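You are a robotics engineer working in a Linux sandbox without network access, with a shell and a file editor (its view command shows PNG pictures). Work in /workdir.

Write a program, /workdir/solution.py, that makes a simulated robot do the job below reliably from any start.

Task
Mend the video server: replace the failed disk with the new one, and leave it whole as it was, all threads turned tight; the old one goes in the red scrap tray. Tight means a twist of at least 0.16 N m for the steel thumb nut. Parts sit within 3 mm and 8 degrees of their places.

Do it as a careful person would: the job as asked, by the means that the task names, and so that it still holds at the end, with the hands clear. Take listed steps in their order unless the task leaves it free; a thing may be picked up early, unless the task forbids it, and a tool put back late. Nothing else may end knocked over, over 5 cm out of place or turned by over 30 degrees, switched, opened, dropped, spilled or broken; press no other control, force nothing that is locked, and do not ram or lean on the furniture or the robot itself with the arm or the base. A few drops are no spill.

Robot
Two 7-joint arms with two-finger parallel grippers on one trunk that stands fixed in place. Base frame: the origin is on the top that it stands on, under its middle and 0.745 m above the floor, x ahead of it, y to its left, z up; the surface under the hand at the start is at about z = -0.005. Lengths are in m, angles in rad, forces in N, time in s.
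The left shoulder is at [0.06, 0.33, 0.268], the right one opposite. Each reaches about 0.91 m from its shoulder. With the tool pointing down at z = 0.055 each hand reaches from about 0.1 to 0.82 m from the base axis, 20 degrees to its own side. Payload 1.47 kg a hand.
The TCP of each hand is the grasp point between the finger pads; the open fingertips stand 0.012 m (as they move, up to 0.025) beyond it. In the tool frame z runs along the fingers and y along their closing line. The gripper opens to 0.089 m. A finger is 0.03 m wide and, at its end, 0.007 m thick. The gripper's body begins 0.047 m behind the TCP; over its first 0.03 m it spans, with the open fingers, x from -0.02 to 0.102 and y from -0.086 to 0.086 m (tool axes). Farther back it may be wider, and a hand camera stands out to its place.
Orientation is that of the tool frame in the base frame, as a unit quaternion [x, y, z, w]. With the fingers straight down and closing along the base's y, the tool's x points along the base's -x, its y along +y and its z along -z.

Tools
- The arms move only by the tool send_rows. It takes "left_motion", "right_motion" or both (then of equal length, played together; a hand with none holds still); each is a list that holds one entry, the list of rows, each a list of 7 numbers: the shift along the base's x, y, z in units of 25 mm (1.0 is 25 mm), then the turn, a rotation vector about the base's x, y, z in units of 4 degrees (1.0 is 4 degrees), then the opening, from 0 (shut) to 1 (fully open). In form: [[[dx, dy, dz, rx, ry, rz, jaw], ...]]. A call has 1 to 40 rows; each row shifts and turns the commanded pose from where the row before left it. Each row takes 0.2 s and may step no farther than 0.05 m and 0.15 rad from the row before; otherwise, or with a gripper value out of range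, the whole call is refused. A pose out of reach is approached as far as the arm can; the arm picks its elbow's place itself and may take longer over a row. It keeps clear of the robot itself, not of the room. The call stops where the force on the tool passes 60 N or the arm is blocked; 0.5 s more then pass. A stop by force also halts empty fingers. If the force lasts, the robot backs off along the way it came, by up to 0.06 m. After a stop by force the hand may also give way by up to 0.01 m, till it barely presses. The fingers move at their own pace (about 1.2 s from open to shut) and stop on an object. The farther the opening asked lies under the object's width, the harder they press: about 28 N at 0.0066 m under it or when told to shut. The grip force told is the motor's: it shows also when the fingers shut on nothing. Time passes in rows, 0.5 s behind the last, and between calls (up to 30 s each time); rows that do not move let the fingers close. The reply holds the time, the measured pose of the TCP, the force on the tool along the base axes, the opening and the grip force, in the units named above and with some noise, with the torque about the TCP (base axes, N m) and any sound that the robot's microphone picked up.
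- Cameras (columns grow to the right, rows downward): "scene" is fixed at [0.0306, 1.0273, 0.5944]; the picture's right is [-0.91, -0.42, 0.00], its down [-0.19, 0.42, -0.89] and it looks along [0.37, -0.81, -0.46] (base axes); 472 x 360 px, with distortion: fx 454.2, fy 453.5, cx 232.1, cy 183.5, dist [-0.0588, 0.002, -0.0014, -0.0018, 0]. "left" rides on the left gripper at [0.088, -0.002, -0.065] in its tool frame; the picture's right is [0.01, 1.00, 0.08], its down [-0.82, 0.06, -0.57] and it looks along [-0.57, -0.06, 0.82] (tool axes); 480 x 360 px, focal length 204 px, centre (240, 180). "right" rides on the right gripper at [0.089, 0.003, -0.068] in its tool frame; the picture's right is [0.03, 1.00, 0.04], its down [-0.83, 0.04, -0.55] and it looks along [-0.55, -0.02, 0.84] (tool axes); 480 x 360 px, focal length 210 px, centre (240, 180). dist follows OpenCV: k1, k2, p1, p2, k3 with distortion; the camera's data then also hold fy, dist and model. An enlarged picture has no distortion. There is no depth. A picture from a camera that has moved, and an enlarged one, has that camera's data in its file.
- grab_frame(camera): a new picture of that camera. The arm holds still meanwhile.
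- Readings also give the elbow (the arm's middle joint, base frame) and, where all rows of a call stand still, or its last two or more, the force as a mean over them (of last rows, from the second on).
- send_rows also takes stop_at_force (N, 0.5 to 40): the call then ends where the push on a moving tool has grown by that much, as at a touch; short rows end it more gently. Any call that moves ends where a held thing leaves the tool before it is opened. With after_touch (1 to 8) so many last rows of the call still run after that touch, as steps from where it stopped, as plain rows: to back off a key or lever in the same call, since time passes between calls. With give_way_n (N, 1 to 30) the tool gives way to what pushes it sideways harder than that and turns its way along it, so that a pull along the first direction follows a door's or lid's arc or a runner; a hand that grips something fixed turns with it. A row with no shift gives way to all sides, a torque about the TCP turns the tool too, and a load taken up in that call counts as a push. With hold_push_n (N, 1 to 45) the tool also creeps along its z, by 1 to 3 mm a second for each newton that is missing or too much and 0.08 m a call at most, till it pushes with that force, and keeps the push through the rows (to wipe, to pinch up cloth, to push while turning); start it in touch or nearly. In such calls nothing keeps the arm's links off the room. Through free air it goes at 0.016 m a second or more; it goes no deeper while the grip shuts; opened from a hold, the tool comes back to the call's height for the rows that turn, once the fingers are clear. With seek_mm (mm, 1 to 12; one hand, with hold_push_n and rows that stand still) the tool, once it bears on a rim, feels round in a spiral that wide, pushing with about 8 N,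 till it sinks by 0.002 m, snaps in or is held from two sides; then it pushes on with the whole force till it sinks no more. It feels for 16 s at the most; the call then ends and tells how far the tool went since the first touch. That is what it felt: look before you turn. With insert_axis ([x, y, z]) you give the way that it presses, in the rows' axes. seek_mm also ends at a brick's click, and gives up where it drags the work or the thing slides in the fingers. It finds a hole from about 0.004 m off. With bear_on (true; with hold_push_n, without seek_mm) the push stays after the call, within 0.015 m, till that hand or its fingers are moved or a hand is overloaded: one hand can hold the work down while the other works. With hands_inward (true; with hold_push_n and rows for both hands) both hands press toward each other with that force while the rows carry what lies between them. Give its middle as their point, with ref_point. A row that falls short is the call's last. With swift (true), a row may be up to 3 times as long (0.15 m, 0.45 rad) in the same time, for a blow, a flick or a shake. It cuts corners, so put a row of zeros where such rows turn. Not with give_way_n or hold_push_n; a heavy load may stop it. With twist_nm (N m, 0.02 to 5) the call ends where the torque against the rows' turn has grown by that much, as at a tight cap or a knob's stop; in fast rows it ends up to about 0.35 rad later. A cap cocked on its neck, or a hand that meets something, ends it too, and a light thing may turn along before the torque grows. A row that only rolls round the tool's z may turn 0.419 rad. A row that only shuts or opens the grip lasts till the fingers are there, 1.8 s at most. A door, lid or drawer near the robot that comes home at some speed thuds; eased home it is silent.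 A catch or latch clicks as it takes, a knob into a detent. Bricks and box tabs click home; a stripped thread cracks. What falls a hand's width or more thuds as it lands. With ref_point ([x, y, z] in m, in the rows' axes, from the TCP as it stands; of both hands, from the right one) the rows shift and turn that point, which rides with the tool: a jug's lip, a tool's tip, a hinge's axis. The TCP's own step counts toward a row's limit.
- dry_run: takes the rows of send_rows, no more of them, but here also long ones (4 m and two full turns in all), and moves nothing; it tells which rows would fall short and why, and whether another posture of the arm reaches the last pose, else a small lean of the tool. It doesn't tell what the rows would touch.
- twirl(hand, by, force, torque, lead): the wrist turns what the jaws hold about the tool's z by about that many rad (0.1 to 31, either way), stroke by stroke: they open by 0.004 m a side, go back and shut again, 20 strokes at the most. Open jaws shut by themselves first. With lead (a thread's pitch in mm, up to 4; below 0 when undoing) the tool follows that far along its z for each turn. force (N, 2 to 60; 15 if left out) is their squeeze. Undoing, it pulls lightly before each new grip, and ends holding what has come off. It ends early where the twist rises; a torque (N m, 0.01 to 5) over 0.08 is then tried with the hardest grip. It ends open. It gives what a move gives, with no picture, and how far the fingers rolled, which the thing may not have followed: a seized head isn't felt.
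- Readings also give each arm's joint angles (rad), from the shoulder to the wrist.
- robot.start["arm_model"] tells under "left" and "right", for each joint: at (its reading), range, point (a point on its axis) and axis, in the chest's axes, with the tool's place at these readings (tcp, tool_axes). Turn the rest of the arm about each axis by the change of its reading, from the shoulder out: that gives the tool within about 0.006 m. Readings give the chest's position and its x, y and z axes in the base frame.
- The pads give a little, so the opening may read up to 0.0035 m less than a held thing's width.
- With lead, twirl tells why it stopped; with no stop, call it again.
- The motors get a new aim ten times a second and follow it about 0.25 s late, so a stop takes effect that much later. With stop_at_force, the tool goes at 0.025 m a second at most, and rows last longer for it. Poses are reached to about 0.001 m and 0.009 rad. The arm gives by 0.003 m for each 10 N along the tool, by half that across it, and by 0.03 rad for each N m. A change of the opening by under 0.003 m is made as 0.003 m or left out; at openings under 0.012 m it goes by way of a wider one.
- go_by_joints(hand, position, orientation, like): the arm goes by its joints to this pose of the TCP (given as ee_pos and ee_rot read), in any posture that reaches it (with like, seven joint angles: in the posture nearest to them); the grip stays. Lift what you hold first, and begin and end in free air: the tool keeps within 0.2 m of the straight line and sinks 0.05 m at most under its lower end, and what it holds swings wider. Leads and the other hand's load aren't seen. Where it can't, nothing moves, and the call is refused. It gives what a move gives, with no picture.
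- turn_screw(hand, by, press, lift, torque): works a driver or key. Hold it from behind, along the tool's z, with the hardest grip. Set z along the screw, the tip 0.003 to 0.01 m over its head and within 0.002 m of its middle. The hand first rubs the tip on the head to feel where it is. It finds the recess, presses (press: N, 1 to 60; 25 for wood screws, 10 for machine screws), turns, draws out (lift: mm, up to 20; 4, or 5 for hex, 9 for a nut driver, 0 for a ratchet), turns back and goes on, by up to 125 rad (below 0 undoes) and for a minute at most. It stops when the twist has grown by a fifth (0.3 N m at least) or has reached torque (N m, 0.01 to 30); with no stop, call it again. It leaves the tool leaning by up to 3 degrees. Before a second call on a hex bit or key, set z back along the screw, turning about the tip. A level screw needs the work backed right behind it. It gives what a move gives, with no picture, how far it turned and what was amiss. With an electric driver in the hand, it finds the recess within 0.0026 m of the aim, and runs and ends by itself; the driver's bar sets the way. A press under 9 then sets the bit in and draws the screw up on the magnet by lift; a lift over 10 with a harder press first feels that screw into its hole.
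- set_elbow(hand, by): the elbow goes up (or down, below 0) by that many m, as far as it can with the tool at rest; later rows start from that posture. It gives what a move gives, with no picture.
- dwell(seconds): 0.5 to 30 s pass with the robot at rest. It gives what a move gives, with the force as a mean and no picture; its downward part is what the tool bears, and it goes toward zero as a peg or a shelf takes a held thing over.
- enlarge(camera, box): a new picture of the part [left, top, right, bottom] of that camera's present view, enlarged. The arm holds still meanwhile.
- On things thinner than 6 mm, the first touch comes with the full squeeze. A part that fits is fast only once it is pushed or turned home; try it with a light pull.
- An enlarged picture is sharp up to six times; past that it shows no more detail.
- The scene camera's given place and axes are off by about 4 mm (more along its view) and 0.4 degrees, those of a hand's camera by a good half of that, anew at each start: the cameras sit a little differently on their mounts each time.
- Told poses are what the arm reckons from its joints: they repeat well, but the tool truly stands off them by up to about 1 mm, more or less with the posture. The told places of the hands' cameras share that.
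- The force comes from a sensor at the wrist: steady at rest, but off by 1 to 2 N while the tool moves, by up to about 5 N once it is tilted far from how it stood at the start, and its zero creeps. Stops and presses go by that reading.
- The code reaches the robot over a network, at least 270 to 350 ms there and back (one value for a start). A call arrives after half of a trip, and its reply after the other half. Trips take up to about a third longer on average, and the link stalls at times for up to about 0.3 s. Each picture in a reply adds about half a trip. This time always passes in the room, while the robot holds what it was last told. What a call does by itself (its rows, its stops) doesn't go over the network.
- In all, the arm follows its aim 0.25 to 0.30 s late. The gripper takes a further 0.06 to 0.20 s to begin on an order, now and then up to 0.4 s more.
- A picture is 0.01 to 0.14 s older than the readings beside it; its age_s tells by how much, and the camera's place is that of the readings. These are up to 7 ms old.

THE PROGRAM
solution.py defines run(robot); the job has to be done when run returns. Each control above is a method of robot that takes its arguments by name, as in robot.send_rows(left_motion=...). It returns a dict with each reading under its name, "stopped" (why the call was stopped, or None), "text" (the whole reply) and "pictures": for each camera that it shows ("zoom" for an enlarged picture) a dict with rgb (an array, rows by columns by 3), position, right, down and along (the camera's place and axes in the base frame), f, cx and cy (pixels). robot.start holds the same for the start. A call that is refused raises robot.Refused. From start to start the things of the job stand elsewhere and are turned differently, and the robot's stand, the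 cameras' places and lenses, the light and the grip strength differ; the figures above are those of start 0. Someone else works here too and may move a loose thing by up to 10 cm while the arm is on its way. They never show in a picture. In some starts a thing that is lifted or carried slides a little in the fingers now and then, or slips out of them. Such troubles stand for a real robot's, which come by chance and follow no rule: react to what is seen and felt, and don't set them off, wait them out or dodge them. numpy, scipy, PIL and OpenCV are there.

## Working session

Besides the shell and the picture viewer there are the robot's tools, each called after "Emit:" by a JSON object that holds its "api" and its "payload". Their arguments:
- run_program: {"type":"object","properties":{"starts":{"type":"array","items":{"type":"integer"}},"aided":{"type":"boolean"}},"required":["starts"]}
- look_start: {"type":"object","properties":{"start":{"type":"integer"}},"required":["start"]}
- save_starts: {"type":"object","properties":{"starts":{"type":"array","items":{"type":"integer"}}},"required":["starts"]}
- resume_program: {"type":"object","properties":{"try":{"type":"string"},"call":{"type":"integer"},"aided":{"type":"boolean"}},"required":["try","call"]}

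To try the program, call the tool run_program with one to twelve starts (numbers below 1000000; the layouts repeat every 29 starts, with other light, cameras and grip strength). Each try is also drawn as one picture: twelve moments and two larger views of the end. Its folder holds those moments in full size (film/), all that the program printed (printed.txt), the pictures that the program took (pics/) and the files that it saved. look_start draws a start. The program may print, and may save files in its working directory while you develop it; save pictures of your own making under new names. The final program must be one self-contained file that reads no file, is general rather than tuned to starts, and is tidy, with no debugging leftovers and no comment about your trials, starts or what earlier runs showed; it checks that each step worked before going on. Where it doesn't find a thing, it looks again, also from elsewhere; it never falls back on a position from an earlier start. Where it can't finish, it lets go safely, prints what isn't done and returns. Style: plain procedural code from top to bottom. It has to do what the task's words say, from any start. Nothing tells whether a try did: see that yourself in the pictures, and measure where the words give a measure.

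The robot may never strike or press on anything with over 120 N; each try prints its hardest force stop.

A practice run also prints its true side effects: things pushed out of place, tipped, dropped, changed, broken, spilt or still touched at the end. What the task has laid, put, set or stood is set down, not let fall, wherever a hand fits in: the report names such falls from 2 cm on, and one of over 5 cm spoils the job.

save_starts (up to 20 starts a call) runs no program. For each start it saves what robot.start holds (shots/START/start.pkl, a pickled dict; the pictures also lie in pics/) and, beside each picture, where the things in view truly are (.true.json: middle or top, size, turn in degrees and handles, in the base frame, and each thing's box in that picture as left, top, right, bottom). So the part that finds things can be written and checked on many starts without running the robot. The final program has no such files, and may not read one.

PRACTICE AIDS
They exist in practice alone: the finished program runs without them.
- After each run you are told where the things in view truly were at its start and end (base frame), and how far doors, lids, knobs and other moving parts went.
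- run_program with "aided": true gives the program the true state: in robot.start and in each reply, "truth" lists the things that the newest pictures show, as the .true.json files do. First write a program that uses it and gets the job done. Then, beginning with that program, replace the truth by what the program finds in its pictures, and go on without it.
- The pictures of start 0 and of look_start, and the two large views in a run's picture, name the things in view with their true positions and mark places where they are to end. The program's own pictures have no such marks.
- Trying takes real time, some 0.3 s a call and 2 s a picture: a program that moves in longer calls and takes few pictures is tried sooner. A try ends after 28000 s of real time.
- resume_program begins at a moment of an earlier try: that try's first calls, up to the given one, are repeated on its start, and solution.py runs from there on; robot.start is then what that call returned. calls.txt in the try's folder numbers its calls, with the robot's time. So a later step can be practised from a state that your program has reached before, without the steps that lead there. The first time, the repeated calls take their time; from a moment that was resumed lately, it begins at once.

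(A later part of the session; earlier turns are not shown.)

```bash
cd /workdir && sed -n 1,420p src/f_task.py
```

```text
# ---------------------------------------------------------------- nuts

def beside_server(scene, x, y, z):
    """A spot on the free part of the board, to the left of the server."""
    return np.array([max(scene.server[0][0], NEAREST) + x, scene.server[0][1] + y, z])


def over_stud(scene, nut, height):
    return point_of(scene.server, 0, nut.side * STUD_Y, height)


def nut_on_stud(arm, scene, nut, wrist):
    """The top of the nut if it is on its stud, else None."""
    guess = over_stud(scene, nut, NUT_HIGH + THREAD / 2)
    lines = []
    for ahead in (0.06, 0):
        hover(arm, guess, wrist, ahead)
        seen = sight(arm, NUT, (guess, UPRIGHT))
        if seen is None:
            return None
        lines.append(line_of_sight(arm, seen))
    top = solve(lines, 0.001)
    return top if apart(top, guess) < 0.007 else None


def stroke(arm, way, **options):
    """Take a new grip on the nut and turn it through the wrist's range: way 1 undoes it, -1 does it up."""
    back = yaw_for(arm, arm.position, -way * SWING) - arm.aim[3]
    steps = []
    if abs(back) > 10:
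        count = int(abs(back) / 23) + 1
        shift = sideways_ease(arm) - max(arm.aim[2] - arm.taken_at[2], 0) * UP
        steps = [step(0.034), step(0.034, shift)] + [step(0.034, yaw=back / count)] * count + [step(0)]
    part = way * 2 * SWING / 11
    play(arm, steps + [step(0, part * PITCH / 360 * UP, part)] * 11, **options)


def strokes_for(travel_along_stud):
    return travel_along_stud / PITCH * 360 / (2 * SWING)


def unscrew_nut(arm, nut, top):
    grasp(arm, nut, top + NUT_TWIST * UP, arm.aim[3])
    needed = int(strokes_for(NUT_SEATED + THREAD - top[2]))
    if needed < 1:
        stroke(arm, -1, twist_nm=TIGHT)     # a nut that has barely caught is first run onto its thread
    for count in range(1, needed + 6):
        stroke(arm, 1)
        level = arm.aim[2]
        if count >= needed:
            if lifts_free(arm, 0.012, 4.0):
                return
            play(arm, [step(0, (level - arm.aim[2]) * UP)])
    raise Trouble(f"the {nut.name} does not come off")


def stances_at_nut(arm, scene, nut, pose):
    """The (yaw, pitch, shift along its x) at which the hand has room at a loose nut, best first.

    By choice the hand is upright and centred, with the nut's top toward the camera.
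    """
    blocks = [(scene.server[0] - 0.01 * UP, LID_SIZE), (scene.server[0] + HANDLE_SIZE[2] * UP, HANDLE_SIZE),
              (scene.failed.spot, np.add(DISK_SIZE, 0.03))]
    blocks += [(over_stud(scene, other, STUD_HIGH), [2 * BORE_RADIUS] * 3) for other in scene.nuts]
    blocks += [(other.spot, [2 * NUT_RADIUS] * 3) for other in scene.nuts if other is not nut]

    def room(yaw, pitch, shift):
        points = pose[0] + np.add(HAND_OUTLINE + FINGER_OUTLINE, (shift, 0, 0)) @ turned(yaw, pitch).T
        behind = max(scene.server[0][0] + FREE_BEHIND, pose[0][0] + LEAFLET_LEAN) - points[:, 0].max()
        return min(behind, *(clearance((points - top) @ scene.server[1], size) for top, size in blocks))

    def merit(stance):
        yaw, pitch, shift = stance
        misses = sum(abs(wrap(yaw - tried)) < 40 for tried in yaws_tried(nut, pose[0]))
        return min(room(*stance), 0.008) - 0.0002 * abs(pitch) - 0.3 * abs(shift) - 0.01 * misses

    yaws = list(angles_of(scene.server[1])[0] + 270 - np.arange(0, 360, 15))
    if 20 < tilt_of(pose[1]) < 160:
        yaws = [heading(-pose[1][:, 2]), heading(pose[1][:, 2])] + yaws
    stances = [max(((yaw, pitch, shift) for shift in (0, -0.006, -0.012)), key=merit)
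               for yaw in yaws for pitch in (0, MOST_BACK) if abs(wrist_angle(arm, pose[0], yaw)) < SWING_LIMIT]
    return sorted((stance for stance in stances if room(*stance) > -0.008), key=merit, reverse=True)


def reach_loose_nut(arm, scene, nut):
    """Find the nut and bring the open fingers close over it. Gives its pose and the shift to grip it with."""
    for cam, _ in views(arm, nut.spot):
        pose = spot_loose_nut(arm, scene, nut, cam)
        for yaw, pitch, shift in stances_at_nut(arm, scene, nut, pose) if pose else ():
            spot = point_of((pose[0], turned(yaw, pitch)), shift, 0, TIP)
            if in_reach(arm, spot - 0.02 * UP, (yaw, pitch, 0)):
                break
        else:
            continue
        nut.tried.append((pose[0], yaw))
        travel(arm, at_level(spot, CLEAR), yaw, 0.05, (pitch, 0))
        pose = sight_nut_again(arm, pose, SLIDE_SPIN)
        if pose and not lower(arm, spot[2] + 0.03, force=3.0):
            pose = sight_nut_again(arm, pose, SHIFT_SPIN)
            if pose:
                return pose, shift
    raise Trouble(f"the {nut.name} was not found within reach")


def held_nut(arm):
    """The top of the held nut in the hand's frame, or None. Its z goes by the bore's size and only tells changes."""
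    level = arm.position[2] - NUT_GRIP
    seen = sight(arm, HELD_NUT, (at_level(arm.position, level), UPRIGHT), reach=0.005)
    if seen is None:
        return None
    ray, higher = ray_to(arm, seen), seen[0][2] - level
    return (seen[0] - higher / ray[2] * ray - arm.position) @ arm.turn + higher * UP


def tip_nut(arm, scene, nut, pitch):
    """Put the held nut down on the free board with the hand pitched."""
    spot = beside_server(scene, 0, 0.3, 0.06)
    if apart(arm.position, spot) > 0.05:
        travel(arm, spot, 90)
    rise(arm, spot[2])
    for lean in (0, pitch):
        move(arm, spot, (90, lean, 0))
    if not land(arm, TIP, 0.02):
        raise Trouble(f"the {nut.name} did not come down on the board")
    let_go(arm)
    rise(arm, CLEAR)
    move(arm, arm.aim[:3], (90, 0, 0))


def pick_up_nut(arm, scene, nut):
    """Grip a loose nut upright; one that lies badly is first tipped up in stages. Gives its place in the grip."""
    for _ in range(6):
        (wheel, turn), shift = reach_loose_nut(arm, scene, nut)
        yaw, lean = arm.aim[3], (arm.aim[4], 0)
        if tilt_of(turn) > 20:
            shift = min(shift, -0.005)
        spot = point_of((wheel, arm.turn), shift, 0, TIP - WHEEL_HIGH)
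        travel(arm, at_level(spot, arm.aim[2]), yaw, nut.opening, lean)
        ready = land(arm, spot[2], 0.004, force=3.0) and shift == 0 and tilt_of(arm.turn) < 10
        level = arm.position[2] - TIP + NUT_HIGH + NUT_GRIP
        grasp(arm, nut, at_level(spot, level), yaw, lean, 0.002 if ready else 0.012)
        gripped = held_nut(arm) if ready else None
        if not lifts_free(arm, 0.009, 4.0):
            raise Trouble(f"the {nut.name} is not loose")
        nut.tried.clear()
        if ready:
            return gripped
        ahead, _, up = turn[:, 2] @ arm.turn
        tip_nut(arm, scene, nut, np.clip(20 + wrap(heading((up, -ahead)) - 20), MOST_BACK, MOST_AHEAD))
    raise Trouble(f"the {nut.name} could not be stood upright")


def look_at_lid(arm, scene, view):
    """Measure the closed server by its lid. Gives the top of the lid's handle."""
    lid = find(arm, SEATED_LID, scene.server, view)
    scene.server = at_level(lid[0], LID_LEVEL), turned(angles_of(lid[1])[0])
    return point_of(lid, z=HANDLE_SIZE[2])


def take_nut_off(arm, scene, nut):
    look_at_lid(arm, scene, 90)
    top = nut_on_stud(arm, scene, nut, -SWING)
    if top is None:
        pick_up_nut(arm, scene, nut)
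    else:
        unscrew_nut(arm, nut, top)
    rest = beside_server(scene, 0.03 * nut.side, 0.195, NUT_HIGH + NUT_GRIP)
    while any(other is not nut and apart(other.spot, rest) < 0.05 for other in scene.nuts):
        rest[1] += 0.01
    set_down(arm, rest, angles_of(scene.server[1])[0] + 270)


def set_nut_on_stud(arm, scene, nut):
    first = pick_up_nut(arm, scene, nut)
    stud = over_stud(scene, nut, STUD_HIGH)
    travel(arm, at_level(stud, CLEAR), yaw_for(arm, stud, SWING))
    stud = must_sight(arm, STUD, (stud, UPRIGHT), reach=0.006)[0]
    held = held_nut(arm)
    if first is None or held is None or apart(first, held) > 0.001 or abs(first[2] - held[2]) > 0.0025:
        set_down(arm, point_of(scene.server, 0.035, 0.06 * nut.side, NUT_HIGH + NUT_GRIP), arm.aim[3])
        raise Trouble(f"the {nut.name} slid in the fingers")
    top = arm.position + arm.turn @ at_level(held, -NUT_GRIP)
    bring(arm, (top, UPRIGHT), (stud + (NUT_HIGH + 0.004) * UP, UPRIGHT))
    for force in (3.0, 4.0, 5.0, 5.0):
        if land(arm, NUT_SEATED + THREAD + NUT_GRIP, 0.002, force):
            let_go(arm)
            return
        play(arm, [step(0, sideways_ease(arm))])
    raise Trouble(f"the {nut.name} did not go onto its stud")


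def screw_nut_tight(arm, nut, top):
    """Tells whether the nut took well over the twist asked for, with the fingertips clear of the lid."""
    grasp(arm, nut, top + NUT_TWIST * UP, arm.aim[3])
    for _ in range(int(strokes_for(min(top[2] - NUT_SEATED, THREAD)) - 0.5)):
        stroke(arm, -1, twist_nm=1.5 * TIGHT)
        if arm.stopped:
            break
    arm.holds = None
    for margin in (1.9, 1.6, 1.4, 1.2):
        read(arm, arm.robot.twirl(hand=arm.name, by=15.0, force=25.0, torque=margin * TIGHT, lead=1000 * PITCH))
        arm.aim[:4] = arm.place[:4]
        tight = "rose to the torque" in arm.text and arm.position[2] - TIP > LID_LEVEL + 0.002
        move(arm, at_level(top, NUT_SEATED + NUT_TWIST), jaw=nut.opening)
        if tight:
            break
    rise(arm, CLEAR)
    return tight


def nut_on_seated_lid(arm, scene, nut):
    """Check that the lid lies flat and in its place. Gives the top of the nut if it is on its stud, else None."""
    highest = LID_LEVEL + HANDLE_SIZE[2] + 0.003
    for view in (270, 90):
        handle = look_at_lid(arm, scene, view)
        if handle[2] > highest and feel_level(arm, handle, arm.aim[3], 0.012) > highest:
            raise LidAstray("the lid does not lie flat")
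        top = nut_on_stud(arm, scene, nut, SWING)
        if top is None or apart(top, over_stud(scene, nut, 0)) < LID_OFF:
            return top
    raise LidAstray("the lid has shifted")


def put_nut_on(arm, scene, nut):
    top = nut_on_seated_lid(arm, scene, nut)
    if top is None:
        set_nut_on_stud(arm, scene, nut)
        top = nut_on_seated_lid(arm, scene, nut)
    if top is None:
        raise Trouble(f"the {nut.name} did not stay on its stud")
    tight = screw_nut_tight(arm, nut, top)
    if feel_level(arm, at_level(top, NUT_SEATED), arm.aim[3], 0.012) > NUT_SEATED + 0.001:
        take_nut_off(arm, scene, nut)
        raise Trouble(f"the {nut.name} did not run down to the lid")
    if not tight:
        raise Trouble(f"the {nut.name} did not get tight")
    nut_on_seated_lid(arm, scene, nut)


# ---------------------------------------------------------------- lid

def pick_up_lid(arm, scene, guess):
    pose = find(arm, LOOSE_LID, guess, 90, scene.lid.spot, (LID_SIZE[2], LID_LEVEL + STUD_HIGH / 2))
    yaw, *lean = angles_of(pose[1] @ turned(90))
    grasp(arm, scene.lid, point_of(pose, 0, -0.01, LID_GRIP), yaw, lean if tilt_of(pose[1]) > 2.5 else (0, 0))
    if not lifts_free(arm, 0.015, 10.0):
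        raise Trouble("the lid is stuck")


def take_lid_off(arm, scene):
    pick_up_lid(arm, scene, scene.server)
    leftmost = max(nut.spot[1] for nut in scene.nuts) - scene.server[0][1]
    set_down(arm, beside_server(scene, 0, max(leftmost + 0.13, 0.28), LID_SIZE[2] + LID_GRIP), 90)


def put_lid_on(arm, scene):
    if apart(scene.lid.spot, scene.server[0]) < LID_SIZE[1]:
        take_lid_off(arm, scene)
    scene.server = find(arm, OPEN_SERVER, scene.server, 90)
    yaw = angles_of(scene.server[1])[0] + 90
    studs = []
    for nut in scene.nuts:
        stud = over_stud(scene, nut, STUD_HIGH)
        travel(arm, at_level(stud, CLEAR), yaw, 0.06)
        studs.append(must_sight(arm, STUD, (stud, UPRIGHT), reach=0.008)[0])
    scene.server = at_level(np.mean(studs, axis=0), LID_LEVEL), turned(heading(studs[0] - studs[1]) - 90)
    pick_up_lid(arm, scene, (at_level(scene.lid.spot + (0, 0.01, 0), LID_SIZE[2]), UPRIGHT))
    travel(arm, at_level(point_of(scene.server, 0, -0.01), CLEAR), yaw)
    seen = must_sight(arm, HELD_LID, (at_level(scene.server[0], CLEAR - LID_GRIP), scene.server[1]), reach=0.03)
    bring(arm, as_gripped(arm, seen, 90), (scene.server[0] + 0.02 * UP, scene.server[1]))
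    level = arm.aim[2] - 0.02
    for _ in range(3):
        if land(arm, level, 0.004, force=7.0) or must_sight(arm, HELD_LID, scene.server)[0][2] < LID_LEVEL + 0.003:
            let_go(arm)
            return
        play(arm, [step(0, way * shift * arm.turn[:, 0], way * twist)
                   for shift, twist in ((0, 1.0), (0.0015, 0)) for way in (1, -1, -1, 1)])
    raise Trouble("the lid did not go over the studs")


# ---------------------------------------------------------------- disks

def bay_pose(server, y, way=0):
    return point_of(server, 0, y, -DISK_SUNK), server[1] @ turned(way)


def feel_tab(arm, pose, yaw):
    """The level of a disk's top face."""
    return feel_level(arm, point_of(pose, z=TAB_SIZE[2]), yaw, 0.012) - TAB_SIZE[2]


def grip_way(arm, *poses):
    """Which of the two ways round, 0 or 180, leaves the wrist most room at all of these poses."""
    return min((0, 180), key=lambda way: max(abs(wrist_angle(arm, spot, angles_of(turn)[0] + way))
                                             for spot, turn in poses))


def grasp_standing_disk(arm, scene, disk, goal):
    """Gives the way round in which the hand holds it."""
    spot, turn = find_standing_disk(arm, scene, disk)
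    yaw = easy_yaw(arm, spot, 270 + wrap(angles_of(turn)[0], 180))
    level = feel_tab(arm, (spot, turn), yaw)
    travel(arm, at_level(spot, CLEAR), yaw, JAW_OPEN)
    pose = must_sight(arm, DISK, (at_level(spot, level), turn), swing=180)
    way = grip_way(arm, pose, goal)
    grasp(arm, disk, pose[0] + DISK_GRIP * UP, angles_of(pose[1])[0] + way)
    return way


def grasp_disk_in_bay(arm, scene, disk, way):
    pose = bay_pose(scene.server, *scene.bay)
    yaw = angles_of(pose[1])[0] + way
    level = feel_tab(arm, pose, yaw)
    scene.seat_level = min(scene.seat_level, level)
    grasp(arm, disk, at_level(pose[0], level + DISK_GRIP), yaw)


def look_into_server(arm, scene):
    """Measure the open server, leaving out the bay that is worked on. Gives a picture of the bays."""
    bays = [y for y in BAY_Y if scene.bay is None or y != scene.bay[0]]
    scene.server = find(arm, open_server_part(bays), scene.server, 270)
    return picture(arm, bay_pose(scene.server, 0)[0], 0.08)


def find_failed_disk(arm, scene):
    cam = look_into_server(arm, scene)
    colour, y = max((RED * tab_colour(cam, bay_pose(scene.server, y)), y) for y in BAY_Y)
    if colour < 0.15:
        raise Trouble("no disk is marked as failed")
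    scene.bay = y, max((0, 180), key=lambda way: refine(cam, arrow_edges, bay_pose(scene.server, y, way), SLIDE, 4)[1])
    scene.new.spot = point_of(scene.server, y=-0.2)


def scrap_failed_disk(arm, scene):
    tray = find_tray(arm, point_of(scene.server, y=-0.32))
    cam = look_into_server(arm, scene)
    bay = bay_pose(scene.server, *scene.bay)
    if RED * tab_colour(cam, bay) > 0.15:
        way = grip_way(arm, bay, tray)
        grasp_disk_in_bay(arm, scene, scene.failed, way)
        if not strain(arm, 1, 52.0, "pop"):
            raise Trouble("the failed disk is stuck")
    else:
        way = grasp_standing_disk(arm, scene, scene.failed, tray)
    rise(arm, HIGH)
    set_down(arm, point_of(tray, z=DISK_SIZE[2] + DISK_GRIP), angles_of(tray[1])[0] + way)
    rise(arm, CLEAR)
    if apart(find_tray(arm, tray[0])[0], scene.failed.spot) > 0.05:
        raise Trouble("the failed disk is not in the tray")


def insert_new_disk(arm, scene):
    bay = bay_pose(scene.server, *scene.bay)
    way = grasp_standing_disk(arm, scene, scene.new, bay)
    rise(arm, HIGH)
    travel(arm, at_level(bay[0], HIGH), angles_of(bay[1])[0] + way)
    in_view = open_server_part([y for y in BAY_Y if abs(y - scene.bay[0]) > 0.05])
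    scene.server = unless_moved(scene.server, must_sight(arm, in_view, scene.server))
    bay = bay_pose(scene.server, *scene.bay)
    seen = must_sight(arm, HELD_DISK, (arm.position - DISK_GRIP * UP, bay[1]), reach=0.008, swing=0)
    held = unless_moved((arm.position - DISK_GRIP * UP, arm.turn @ turned(way)), as_gripped(arm, seen, way))
    bring(arm, held, (bay[0] + (DISK_SIZE[2] + 0.03) * UP, bay[1]))
    level = arm.aim[2] - DISK_SIZE[2] - 0.03
    for _ in range(4):
        if land(arm, level, 0.009, force=12.0):
            return
        play(arm, [step(0, 2 * sideways_ease(arm) + 0.012 * UP)])
    raise Trouble("the new disk did not go into its bay")


def fit_new_disk(arm, scene):
    look_into_server(arm, scene)
    bay = bay_pose(scene.server, *scene.bay)
    if apart(scene.new.spot, bay[0]) > 0.02:
        insert_new_disk(arm, scene)
    else:
        grasp_disk_in_bay(arm, scene, scene.new, grip_way(arm, bay))
    snapped = strain(arm, -1, 48.0, "snap")
    let_go(arm)
    rise(arm, CLEAR - 0.025)
    proud = feel_tab(arm, bay_pose(scene.server, *scene.bay), arm.aim[3]) - scene.seat_level
    if proud > (0.001 if snapped else 0.0006):
        raise Trouble("the new disk is not home")


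# ---------------------------------------------------------------- the job

def duck(arm):
    move(arm, at_level(arm.position, min(arm.position[2], OVERLOOK)))


def park(arm):
    """Bring the hand aside, with the elbow up."""
    spot = np.array([0.32, 0.07 + arm.side * 0.41, 0.33])
    travel(arm, spot, easy_yaw(arm, spot, -90 * arm.side))
    raise_elbow(arm)


def make_scene():
    """What is known of the things; until they are seen they are sought straight ahead."""
    ahead = np.array([NEAREST, 0.05, LID_LEVEL])
    nut = partial(SimpleNamespace, spot=np.zeros(3), width=2 * NUT_RADIUS, opening=0.036, carried_at=CLEAR)
    disk = partial(SimpleNamespace, spot=np.zeros(3), width=TAB_SIZE[1], opening=0.022, carried_at=HIGH)
    return SimpleNamespace(
        server=(ahead, UPRIGHT), bay=None, seat_level=np.inf,
        nuts=(nut(name="left nut", side=1, tried=[]), nut(name="right nut", side=-1, tried=[])),
        lid=SimpleNamespace(name="lid", spot=ahead, width=HANDLE_SIZE[0], opening=0.036, carried_at=CLEAR),
        failed=disk(name="failed disk", colour=RED), new=disk(name="new disk", colour=BLUE))


def attempt(name, action, arm, *things):
    for _ in range(TRIES):
        try:
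            back_off(arm)
            action(arm, *things)
            return True
        except (Trouble, arm.robot.Refused) as trouble:
            print(f"{name}: {trouble}")
```

```bash
cd /workdir && sed -n 420,470p src/f_task.py; cat src/b_geom.py src/e_find.py
```

```text
            print(f"{name}: {trouble}")
    return False


def run(robot):
    left, right, scene = make_arm(robot, LEFT), make_arm(robot, RIGHT), make_scene()
    left_nut, right_nut = scene.nuts
    swapping = [
        ("lowering the left hand", duck, left),
        ("parking the left hand", park, left),
        ("lowering the right hand", duck, right),
        ("parking the right hand", park, right),
        ("gauging the right hand", calibrate, right, scene),
        ("parking the right hand", park, right),
        ("gauging the left hand", calibrate, left, scene),
        ("taking off the left nut", take_nut_off, left, scene, left_nut),
        ("taking off the right nut", take_nut_off, left, scene, right_nut),
        ("taking off the lid", take_lid_off, left, scene),
        ("parking the left hand", park, left),
        ("finding the failed disk", find_failed_disk, right, scene),
        ("scrapping the failed disk", scrap_failed_disk, right, scene),
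        ("fitting the new disk", fit_new_disk, right, scene),
        ("parking the right hand", park, right),
    ]
    closing = [
        ("putting on the lid", put_lid_on, left, scene),
        ("screwing on the right nut", put_nut_on, left, scene, right_nut),
        ("screwing on the left nut", put_nut_on, left, scene, left_nut),
    ]
    steps = swapping + closing
    for _ in range(4):
        try:
            while steps and attempt(*steps[0]):
                steps.pop(0)
            break
        except LidAstray as fault:
            print(f"{steps[0][0]}: {fault}")
            steps = [(f"taking off the {nut.name}", take_nut_off, left, scene, nut)
                     for nut in scene.nuts if nut.spot[2] > LID_LEVEL] + closing
    for arm in (left, right):
        attempt(f"parking the {arm.name} hand", park, arm)
    print("Not done: " + ", ".join(name for name, *_ in steps) if steps else "The server is mended.")


# ---------------------------------------------------------------- geometry

def unit(vectors):
    return vectors / (np.linalg.norm(vectors, axis=-1, keepdims=True) + 1e-12)


def wrap(angle, period=360.0):
    return (angle + period / 2) % period - period / 2


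def turned(yaw, pitch=0.0, roll=0.0):
    return Rotation.from_euler("ZYX", [yaw, pitch, roll], degrees=True).as_matrix()


def angles_of(turn):
    return Rotation.from_matrix(turn).as_euler("ZYX", degrees=True)


def tilt_of(turn):
    return np.degrees(np.arccos(np.clip(turn[2, 2], -1, 1)))


def heading(vector):
    return np.degrees(np.arctan2(vector[1], vector[0]))


def at_level(point, z):
    return np.array([point[0], point[1], z])


def apart(a, b):
    """Distance seen from above."""
    return np.hypot(a[0] - b[0], a[1] - b[1])


def point_of(pose, x=0.0, y=0.0, z=0.0):
    return pose[0] + pose[1] @ (x, y, z)


def clearance(points, size):
    """How far points keep from a block that reaches down from the origin; below 0 if they enter it."""
    return np.c_[np.abs(points[:, :2]) - np.array(size[:2]) / 2, points[:, 2]].max(axis=1).min()


def unless_moved(known, seen):
    """Keep a pose that was measured from close by, unless a rougher look clearly differs."""
    angle = np.degrees(Rotation.from_matrix(seen[1] @ known[1].T).magnitude())
    return seen if np.linalg.norm(seen[0] - known[0]) > 0.003 or angle > 1.5 else known


# ---------------------------------------------------------------- finding things

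def candidates(cam, part, guess, reach, swing, freedoms):
    """Where a picture shows the part within reach and swing of the guess, as (pose, support), best first."""
    spacing = min(3.5 * np.linalg.norm(guess[0] - cam["position"]) / cam["f"], part.radius / 7)
    turn_step = 1.3 * np.degrees(spacing / part.radius)
    count = round(min(swing, part.period / 2) / turn_step)
    turns = [turned(turn_step * i) @ guess[1] for i in range(-count, count + 1)]
    return [(pose, support) for pose, support in match(cam, part.model, guess[0], reach, spacing, turns, freedoms)
            if support > part.least and abs(pose[0][2] - guess[0][2]) < 0.03 and tilt_of(pose[1]) < 25]


def sight(arm, part, guess, reach=0.012, swing=6):
    """The part's pose near the guess as seen from where the hand is, or None."""
    found = candidates(picture(arm, guess[0], part.radius + reach), part, guess, reach, swing, part.freedoms)
    return found[0][0] if found else None


def must_sight(arm, part, guess, **options):
    pose = sight(arm, part, guess, **options)
    if pose is None:
        raise Trouble(f"the {part.name} is not to be seen where it should be")
    return pose


def views(arm, around):
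    """Pictures of the place about a spot, from one vantage after another, each with the spot it is aimed at."""
    for shift, yaw in (((0, 0, 0), 0), ((0, 0, 0), 180), ((0, 0.12, 0), 0), ((0, -0.12, 0), 0), ((0.1, 0, 0), 180)):
        spot = np.array([np.clip(around[0], NEAREST, NEAREST + 0.1), around[1], OVERLOOK]) + shift
        travel(arm, spot, easy_yaw(arm, spot, yaw), JAW_OPEN)
        yield picture(arm), spot


def survey(arm, part, around, levels, reach=0.18, suits=lambda cam, pose: True):
    """Look round a spot for a part that rests at one of the levels. Gives its rough pose."""
    freedoms = FREE if part.freedoms is FREE else SHIFT_SPIN
    for cam, centre in views(arm, around):
        found = [(support, level, pose) for level in levels
                 for pose, support in candidates(cam, part, (at_level(centre, level), UPRIGHT), reach, 180, freedoms)
                 if suits(cam, pose)]
        if found:
            _, level, pose = max(found, key=lambda item: item[0])
            return pose if freedoms is FREE else (at_level(pose[0], level), pose[1])
    raise Trouble(f"the {part.name} was not found")


def find(arm, part, guess, view, around=None, levels=(LID_LEVEL,)):
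    """Measure a large part from close above, the hand turned by view against it. Look round if it has gone."""
    for side in (0, 0, 180, 90):
        yaw = easy_yaw(arm, guess[0], angles_of(guess[1])[0] + view + side)
        spot = at_level(point_of((guess[0], turned(yaw)), -0.03), max(guess[0][2] + 0.1, CLEAR))
        travel(arm, spot, yaw, JAW_OPEN)
        pose = sight(arm, part, guess, reach=0.02)
        if pose is not None:
            return pose
        guess = survey(arm, part, guess[0] if around is None else around, levels)
    raise Trouble(f"the {part.name} was not found")


def colour_at(cam, points):
    pixels = (project(cam, points) - 0.5).astype(np.float32)
    return cv2.remap(cam["rgb"], pixels[..., 0], pixels[..., 1], cv2.INTER_LINEAR).astype(float)


def tab_colour(cam, disk):
    """Between BLUE and RED."""
    points = [[point_of(disk, x, y, TAB_SIZE[2]) for x in np.linspace(-0.014, 0.014, 9)] for y in (-0.002, 0, 0.002)]
    red, _, blue = np.median(colour_at(cam, np.array(points)), axis=(0, 1))
    return (red - blue) / (max(red, blue) + 10)


def tray_in(cam, centre, reach):
    """The pose of the red tray within reach of centre, its x along the long side, or None."""
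    spacing = 0.003
    grid = np.arange(-reach, reach, spacing)
    offsets = np.dstack([*np.meshgrid(grid, grid), np.zeros((len(grid), len(grid)))])
    red, green, blue = colour_at(cam, at_level(centre, TRAY_RIM) + offsets).transpose(2, 0, 1)
    redness = (red - 10) / (np.maximum(green, blue) + 1) * (np.linalg.norm(offsets, axis=2) < reach)
    mask = redness > max(1.3, (1 + np.percentile(redness, 96)) / 2)
    mask = cv2.morphologyEx(mask.astype(np.uint8), cv2.MORPH_OPEN, np.ones((5, 5)))
    _, labels = cv2.connectedComponents(cv2.dilate(mask, np.ones((9, 9))))
    sizes = np.bincount(labels[mask > 0], minlength=1)
    if sizes.max() * spacing ** 2 < 0.008:
        return None
    corners = cv2.boxPoints(cv2.minAreaRect(offsets[(labels == sizes.argmax()) & (mask > 0)][:, :2].astype(np.float32)))
    short, long = sorted((corners[1] - corners[0], corners[2] - corners[1]), key=np.linalg.norm)
    if not (0.09 < np.linalg.norm(short) < 0.21 and 0.15 < np.linalg.norm(long) < 0.31):
        return None
    return at_level(centre[:2] + corners.mean(0), TRAY_FLOOR), turned(wrap(heading(long), 180))


def find_tray(arm, around):
    for _ in range(3):
        tray = next(filter(None, (tray_in(cam, centre, 0.32) for cam, centre in views(arm, around))), None)
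        if tray is None:
            break
        if apart(tray[0], around) < 0.04:
            return tray
        around = tray[0]
    raise Trouble("the red tray was not found")


def find_standing_disk(arm, scene, disk):
    """The rough pose of a disk that stands outside the server."""
    def suits(cam, pose):
        return apart(pose[0], scene.server[0]) > 0.09 and disk.colour * tab_colour(cam, pose) > 0.15

    return survey(arm, DISK, disk.spot, [DISK_SIZE[2]], 0.11, suits)


def sight_loose_nut(arm, spot, freedoms):
    """The likeliest pose of the wheel of a nut near a spot, however it lies, and its support."""
    cam = picture(arm, spot, 0.04)
    found = []
    for tilt in NUT_TILTS:
        turns = [turned(yaw, tilt) for yaw in range(0, 360, 15 if tilt % 180 else 360)]
        found += match(cam, whole_nut_edges, spot, 0.018, 0.0012, turns, freedoms)
    return max(((pose, weakest_support(cam, whole_nut_edges, pose)) for pose, _ in found), key=lambda item: item[1])


def sight_nut_again(arm, known, freedoms):
    """The nut's pose as seen from here, or None. A faint fit counts if it bears out the known pose."""
    pose, support = sight_loose_nut(arm, known[0], freedoms)
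    same = apart(pose[0], known[0]) < 0.007 and pose[1][:, 2] @ known[1][:, 2] > 0.95
    return pose if support > (0.27 if same else 0.45) else None


def yaws_tried(nut, spot):
    """Those at which the hand has gone for the nut at this spot in vain."""
    return [yaw for where, yaw in nut.tried if apart(where, spot) < 0.02]


def spot_loose_nut(arm, scene, nut, cam):
    """Enlarge the round spots that a wide view shows on the bench and on the lid. Gives the nut's pose or None."""
    taken = [other.spot for other in scene.nuts if other is not nut]
    taken += [point_of(scene.server, y=y) for y in (STUD_Y, -STUD_Y)]

    def possible(spot):
        offset = spot - scene.server[0]
        over_lid = all(np.abs(offset @ scene.server[1])[:2] < np.array(LID_SIZE[:2]) / 2)
        return (over_lid == (spot[2] > LID_LEVEL) and offset[0] < FREE_BEHIND
                and all(apart(spot, other) > 0.012 for other in taken))

    spots = (match(cam, far_nut_edges, at_level(nut.spot, 0.008), 0.35, 0.005, [UPRIGHT], SLIDE, keep=20)
             + match(cam, far_nut_edges, scene.server[0] + 0.01 * UP, 0.11, 0.003, [UPRIGHT], SLIDE))
    best, most = None, -np.inf
    for (spot, _), roundness in sorted(spots, key=lambda item: 3 * apart(item[0][0], nut.spot) - item[1]):
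        if most < 0.5 and roundness > 0.25 and possible(spot):
            pose, support = sight_loose_nut(arm, spot, SLIDE_SPIN)
            belief = support - 0.4 * apart(spot, nut.spot) - 0.05 * len(yaws_tried(nut, spot))
            if support > 0.4 and belief > most and possible(pose[0]):
                best, most = pose, belief
    return best


def hover(arm, spot, wrist, ahead):
    yaw = yaw_for(arm, spot, wrist)
    travel(arm, at_level(point_of((spot, turned(yaw)), ahead), CLEAR), yaw, 0.05)


def ray_to(arm, seen):
    return unit(seen[0] - arm.position - arm.turn @ (arm.mount["position"] + arm.camera_fix))


def line_of_sight(arm, seen):
    """Gives (across, value) such that across @ point = value on the line from the hand's camera to a pose."""
    ray = ray_to(arm, seen)
    across = np.eye(3) - np.outer(ray, ray)
    return across, across @ seen[0]


def solve(equations, tolerance):
    rows, values = np.vstack([row for row, _ in equations]), np.hstack([value for _, value in equations])
    solved = np.linalg.lstsq(rows, values, rcond=None)[0]
    if np.abs(rows @ solved - values).max() > tolerance:
        raise Trouble("the views of the nut do not agree")
    return solved


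def calibrate(arm, scene):
    """Learn how the hand's camera truly sits from several views of one nut, and the true levels by touch."""
    scene.server = survey(arm, CLOSED_SERVER, scene.server[0], [LID_LEVEL])
    top = point_of(scene.server, 0, arm.side * STUD_Y, NUT_HIGH)
    lines, equations = [], []
    for wrist, ahead in ((SWING, 0), (0, 0), (-SWING, 0.06), (-SWING, 0)):
        hover(arm, top, -arm.side * wrist, ahead)
        across, value = line_of_sight(arm, must_sight(arm, NUT, (top, UPRIGHT), reach=0.024))
        lines.append((across, value))
        equations.append((np.hstack([across, -across @ arm.turn]), value))
    felt = feel_level(arm, solve(lines, 0.012), arm.aim[3], 0.012)
    top, camera_fix = np.split(solve(equations + [(np.eye(6)[2], felt)], 0.001), 2)
    beside = point_of((top, scene.server[1]), 0.03, -arm.side * 0.035, -NUT_HIGH)
    error = feel_level(arm, beside, arm.aim[3], THREAD) - LID_LEVEL
    arm.camera_fix += camera_fix
    arm.board += error
    for levels in (arm.position, arm.place, arm.aim):
        levels[2] -= error
```

```bash
cd /workdir && cat src/c_vision.py; ls -d runs/06*; cat dev/l.sh; cat dev/mont.py
```

```text
# ---------------------------------------------------------------- edge models
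# A model gives, for an eye in the part's own frame, rows of (point, direction) on its visible edges.

def line_edges(start, end, count):
    start, end = np.array(start, float), np.array(end, float)
    points = start + np.linspace(0.08, 0.92, count)[:, None] * (end - start)
    return np.hstack([points, np.tile(unit(end - start), (count, 1))])


def ring_edges(centre, radius, count, middle=0.0, span=2 * np.pi):
    angle = middle + ((np.arange(count) + 0.5) / count - 0.5) * span
    cos, sin, nil = np.cos(angle), np.sin(angle), np.zeros(count)
    return np.hstack([centre + radius * np.c_[cos, sin, nil], np.c_[-sin, cos, nil]])


def box_edges(size, top, eye, gap):
    half = np.array(size) / 2
    centre = np.array([0.0, 0.0, top - half[2]])
    parts = []
    for i, j, k in ((0, 1, 2), (1, 2, 0), (2, 0, 1)):
        for side_j in (-1, 1):
            for side_k in (-1, 1):
                seen = side_j * (eye - centre)[j] > half[j] or side_k * (eye - centre)[k] > half[k]
                if seen and size[i] > gap:
                    middle, reach = centre.copy(), np.zeros(3)
                    middle[[j, k]] += side_j * half[j], side_k * half[k]
                    reach[i] = half[i]
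                    parts.append(line_edges(middle - reach, middle + reach, int(size[i] / gap) + 1))
    return np.vstack(parts)


def flank_edges(radius, low, high, eye, count):
    side = radius * unit(np.cross(UP, eye))
    return np.vstack([line_edges(s + low * UP, s + high * UP, count) for s in (side, -side)])


def bore_edges(eye):
    return ring_edges(0.0, BORE_RADIUS, 20)


def nut_top_edges(eye):
    return np.vstack([ring_edges(0.0, NUT_RADIUS, 28), bore_edges(eye)])


def whole_nut_edges(eye):
    """About the middle of the wheel, without the edges that are seen end-on or that the nut itself hides."""
    top, foot, ray = WHEEL_HIGH / 2, WHEEL_HIGH / 2 - NUT_HIGH, unit(eye)
    parts = [ring_edges(top * UP, NUT_RADIUS, 24), ring_edges(-top * UP, NUT_RADIUS, 24),
             ring_edges(foot * UP, COLLAR_RADIUS, 16),
             flank_edges(NUT_RADIUS, 0.001 - top, top - 0.001, eye, 5),
             flank_edges(COLLAR_RADIUS, foot + 0.001, -top - 0.001, eye, 2)]
    if abs(ray[2]) > 0.3:
        parts += [ring_edges(z * UP, BORE_RADIUS, 16) for z in (top, foot)]
    edges = np.vstack(parts)
    x, y, z = (edges[:, None, :3] + np.arange(0.001, 0.025, 0.001)[:, None] * ray).transpose(2, 0, 1)
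    inside = (np.hypot(x, y) < 0.98 * np.where(z > -top, NUT_RADIUS, COLLAR_RADIUS)) & (foot < z) & (z < top)
    return edges[~inside.any(axis=1) & (np.abs(edges[:, 3:] @ ray) < 0.88)]


def far_nut_edges(eye):
    """From afar a nut is a round spot, however it lies."""
    facing = turned(heading(eye), np.degrees(np.arccos(unit(eye)[2])))
    return (ring_edges(0.0, NUT_RADIUS, 20).reshape(-1, 3) @ facing.T).reshape(-1, 6)


def stud_edges(eye):
    toward = np.arctan2(eye[1], eye[0])
    return np.vstack([ring_edges(0.0, 0.0019, 10),
                      flank_edges(0.003, -0.010, -0.002, eye, 8),
                      ring_edges(-0.0015 * UP, 0.003, 8, toward + np.pi, np.pi)])


def lid_edges(eye):
    parts = [box_edges(LID_SIZE[:2] + (0.0,), 0.0, eye, 0.012), box_edges(HANDLE_SIZE, HANDLE_SIZE[2], eye, 0.008)]
    return np.vstack(parts + [ring_edges(np.array([0.0, y, 0.0]), 0.0041, 12) for y in (STUD_Y, -STUD_Y)])


def closed_server_edges(eye):
    parts = [box_edges(LID_SIZE[:2] + (0.0,), 0.0, eye, 0.012), box_edges(HANDLE_SIZE, HANDLE_SIZE[2], eye, 0.012)]
    return np.vstack(parts + [ring_edges(np.array([0.0, y, NUT_HIGH]), NUT_RADIUS, 10) for y in (STUD_Y, -STUD_Y)])


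def arrow_edges(eye):
    return np.vstack([line_edges(ARROW[i - 1], ARROW[i], 8) for i in range(3)])


def disk_top_edges(eye):
    return np.vstack([box_edges(DISK_SIZE[:2] + (0.0,), 0.0, eye, 0.008),
                      box_edges(TAB_SIZE, TAB_SIZE[2], eye, 0.008), arrow_edges(eye)])


def held_disk_edges(eye):
    edges = np.vstack([box_edges(DISK_SIZE, 0.0, eye, 0.002), box_edges(TAB_SIZE, TAB_SIZE[2], eye, 0.004)])
    upright = np.abs(edges[:, 5]) > 0.5
    return edges[(np.sign(eye[0]) * edges[:, 0] > 0.019) & (~upright | (np.arange(len(edges)) % 4 == 0))]


def open_server_edges(eye, bays):
    disks = [disk_top_edges(eye - (0, y, -DISK_SUNK)) + (0, y, -DISK_SUNK, 0, 0, 0) for y in bays]
    return np.vstack([box_edges(LID_SIZE[:2] + (0.0,), -LID_SIZE[2], eye, 0.008)] + [disk[::2] for disk in disks])


def make_part(name, model, radius, period, least, freedoms):
    """A part is sought at all turns within its period, and counts as seen from the least support on."""
    return SimpleNamespace(name=name, model=model, radius=radius, period=period, least=least, freedoms=freedoms)


def open_server_part(bays):
    return make_part("server", partial(open_server_edges, bays=bays), 0.125, 180, 0.53, SLIDE_SPIN)


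CLOSED_SERVER = make_part("server", closed_server_edges, 0.125, 180, 0.48, SLIDE_SPIN)
OPEN_SERVER = open_server_part(BAY_Y)
SEATED_LID = make_part("server", lid_edges, 0.125, 180, 0.45, FREE)
LOOSE_LID = make_part("lid", lid_edges, 0.125, 180, 0.5, FREE)
HELD_LID = make_part("lid", lid_edges, 0.125, 180, 0.35, FREE)
DISK = make_part("disk", disk_top_edges, 0.055, 360, 0.42, SLIDE_SPIN)
HELD_DISK = make_part("disk", held_disk_edges, 0.09, 180, 0.55, FREE)
NUT = make_part("nut", nut_top_edges, NUT_RADIUS, 0, 0.5, SHIFT)
HELD_NUT = make_part("nut", bore_edges, 0.006, 0, 0.5, SHIFT)
STUD = make_part("stud", stud_edges, 0.008, 0, 0.45, SLIDE)


# ---------------------------------------------------------------- pictures

def camera_axes(cam):
    return np.array([cam["right"], cam["down"], cam["along"]])


def project(cam, points):
    local = (points - cam["position"]) @ camera_axes(cam).T
    return local[..., :2] / np.maximum(local[..., 2:], 1e-3) * cam["f"] + (cam["cx"], cam["cy"])


def edge_field(cam, blur):
    """Per pixel: the doubled direction of the colour gradient as (cos, sin), and its strength."""
    fields = cam.setdefault("fields", {})
    if blur not in fields:
        smooth = cv2.GaussianBlur(16 * np.sqrt(cam["rgb"].astype(np.float32) + 8), (0, 0), blur)
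        gx = cv2.Sobel(smooth, cv2.CV_32F, 1, 0, scale=blur / 8)
        gy = cv2.Sobel(smooth, cv2.CV_32F, 0, 1, scale=blur / 8)
        xx, yy, xy = (gx * gx).mean(2), (gy * gy).mean(2), (gx * gy).mean(2)
        power = xx + yy + 1e-6
        fields[blur] = np.dstack([(xx - yy) / power, 2 * xy / power, np.sqrt(power)])
    return fields[blur]


def edge_response(field, u, v, du, dv):
    """How well the picture's edges at (u, v) run along (du, dv), from -1 to 1, and how strong they are."""
    got = cv2.remap(field, (u - 0.5).astype(np.float32), (v - 0.5).astype(np.float32), cv2.INTER_LINEAR)
    agree = ((dv * dv - du * du) * got[..., 0] - 2 * du * dv * got[..., 1]) / (du * du + dv * dv + 1e-9)
    return agree, got[..., 2]


def edge_scores(cam, model, spots, turn, blur):
    """The support, from -1 to 1, for the model standing at each of the spots."""
    edges = model((cam["position"] - spots.mean(0)) @ turn)
    axes = camera_axes(cam)
    points = (axes @ turn @ edges[:, :3].T).astype(np.float32)
    along = (axes @ turn @ edges[:, 3:].T).astype(np.float32)
    origins = ((spots - cam["position"]) @ axes.T).astype(np.float32)
    scores = []
    for part in np.array_split(origins, len(origins) // 1000 + 1):
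        depth = np.maximum(part[:, 2:] + points[2], 1e-3)
        x, y = (part[:, :1] + points[0]) / depth, (part[:, 1:2] + points[1]) / depth
        agree, strength = edge_response(edge_field(cam, blur), x * cam["f"] + cam["cx"], y * cam["f"] + cam["cy"],
                                        along[0] - x * along[2], along[1] - y * along[2])
        scores.append((agree * strength / (strength + 2.0)).mean(1))
    return np.concatenate(scores)


def drawn(cam, model, pose):
    """A model's edge points as arms from its origin, with their places and directions in the picture."""
    position, turn = pose
    edges = model((cam["position"] - position) @ turn)
    arms = edges[:, :3] @ turn.T
    at = project(cam, position + arms)
    return arms, at, unit(project(cam, position + arms + 1e-4 * edges[:, 3:] @ turn.T) - at)


def weakest_support(cam, model, pose):
    """The support along the direction that has least of it; a straight edge alone gives none."""
    _, at, along = drawn(cam, model, pose)
    agree, strength = edge_response(edge_field(cam, 1.0), at[:, :1], at[:, 1:], along[:, :1], along[:, 1:])
    angles = np.radians(np.arange(0, 180, 15))
    shares = (along @ [np.cos(angles), np.sin(angles)]) ** 2
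    return ((shares * agree * strength / (strength + 1.0)).sum(0) / shares.sum(0)).min()


def refine(cam, model, pose, freedoms, span):
    """Pull the model onto the edges within about span pixels. Gives the pose and its support."""
    position, turn = pose
    taps = np.linspace(-2.5, 2.5, 31)
    window = np.exp(-taps ** 2 / 2)
    for width in np.geomspace(max(span, 1.2), 1.2, 10):
        arms, at, along = drawn(cam, model, (position, turn))
        normal = np.c_[-along[:, 1], along[:, 0]]
        agree, strength = edge_response(edge_field(cam, 1.0), at[:, :1] + normal[:, :1] * taps * width,
                                        at[:, 1:] + normal[:, 1:] * taps * width, along[:, :1], along[:, 1:])
        mass = window * (strength * np.clip(agree, 0, 1) ** 2) ** 2
        contrast = np.sqrt(mass.sum(1) / window.sum())
        weight = contrast / (contrast + 2.0)
        slopes = [((project(cam, position + arms + 1e-5 * (f[:3] + np.cross(f[3:], arms))) - at) * normal).sum(1)
                  for f in freedoms]
        rows = 1e5 * np.array(slopes) * weight
        gaps = weight * width * (mass @ taps) / (mass.sum(1) + 1e-6)
        change = np.linalg.solve(rows @ rows.T + 0.25 * np.eye(len(freedoms)), rows @ gaps) @ freedoms
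        position, turn = position + change[:3], Rotation.from_rotvec(change[3:]).as_matrix() @ turn
    return (position, turn), edge_scores(cam, model, position[None], turn, 1.0)[0]


def match(cam, model, centre, reach, spacing, turns, freedoms, keep=4):
    """Search a level square about centre. Gives the refined best places as (pose, support), best first."""
    grid = np.arange(-round(reach / spacing), round(reach / spacing) + 1) * spacing
    spots = centre + np.array([(x, y, 0.0) for x in grid for y in grid])
    pixels = cam["f"] * spacing / np.linalg.norm(centre - cam["position"])
    blur = float(np.clip(round(0.6 * pixels), 1, 5))
    scores = np.array([edge_scores(cam, model, spots, turn, blur) for turn in turns])
    found = []
    for _ in range(keep):
        which, where = np.unravel_index(np.argmax(scores), scores.shape)
        found.append(refine(cam, model, (spots[where], turns[which]), freedoms, 1.5 * blur))
        scores[max(which - 3, 0):which + 4, np.linalg.norm(spots - spots[where], axis=1) < 3.5 * spacing] = -1
    return sorted(found, key=lambda item: -item[1])
runs/061_start134
runs/061_start192
runs/061_start2048
runs/061_start4
runs/061_start47
runs/062_start2048
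runs/062_start2049
runs/062_start2050
runs/062_start2051
runs/062_start2052
runs/062_start2053
runs/062_start2054
runs/062_start2055
runs/062_start2063
runs/062_start2077
runs/062_start2092
runs/062_start2106
runs/063_start2056
runs/063_start2057
runs/063_start2058
runs/063_start2059
runs/063_start2060
runs/063_start2061
runs/063_start2062
runs/063_start2064
runs/063_start2065
runs/063_start2066
runs/063_start2067
runs/063_start2135
runs/064_start2056
runs/065_start2056
runs/066_start2056
runs/067_start2056
runs/068_start2056
runs/069_start2056
#!/bin/sh
# l.sh start from to [pattern]
d=$1; case $d in runs*) ;; *) d=$(ls -d runs/*_start$1 | tail -1);; esac
awk -v a=$2 -v b=$3 '$1>=a && $1<=b' $d/log.txt | grep -E "${4:- (M|V|R|X) }" | sed 's/ M / /; s/_edges//; s/ (0.0,0.0,0.0)//; s/ [0-9.]*s$//; s/^ *//; s/  */ /g' | cut -c1-${5:-140}
import sys,glob
from PIL import Image, ImageDraw
def mont(items,out='dev/s.png',cols=4,w=320,h=240):
    rows=(len(items)+cols-1)//cols
    M=Image.new('RGB',(cols*w,rows*h))
    for i,p in enumerate(items):
        im=Image.open(p).convert('RGB'); im.thumbnail((w,h))
        ImageDraw.Draw(im).text((3,3),p.split('_start')[1],fill=(255,255,0))
        M.paste(im,((i%cols)*w,(i//cols)*h))
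    M.save(out)
if __name__=='__main__':
    items=[];cols=4
    for a in sys.argv[1:]:
        if a.startswith('c'): cols=int(a[1:])
        elif '_' in a: d='runs/'+a
        else: items+=glob.glob(f'{d}/pics/{int(a):03d}_*.png')
    mont(items,cols=cols,w=1280//cols,h=960//cols)
```

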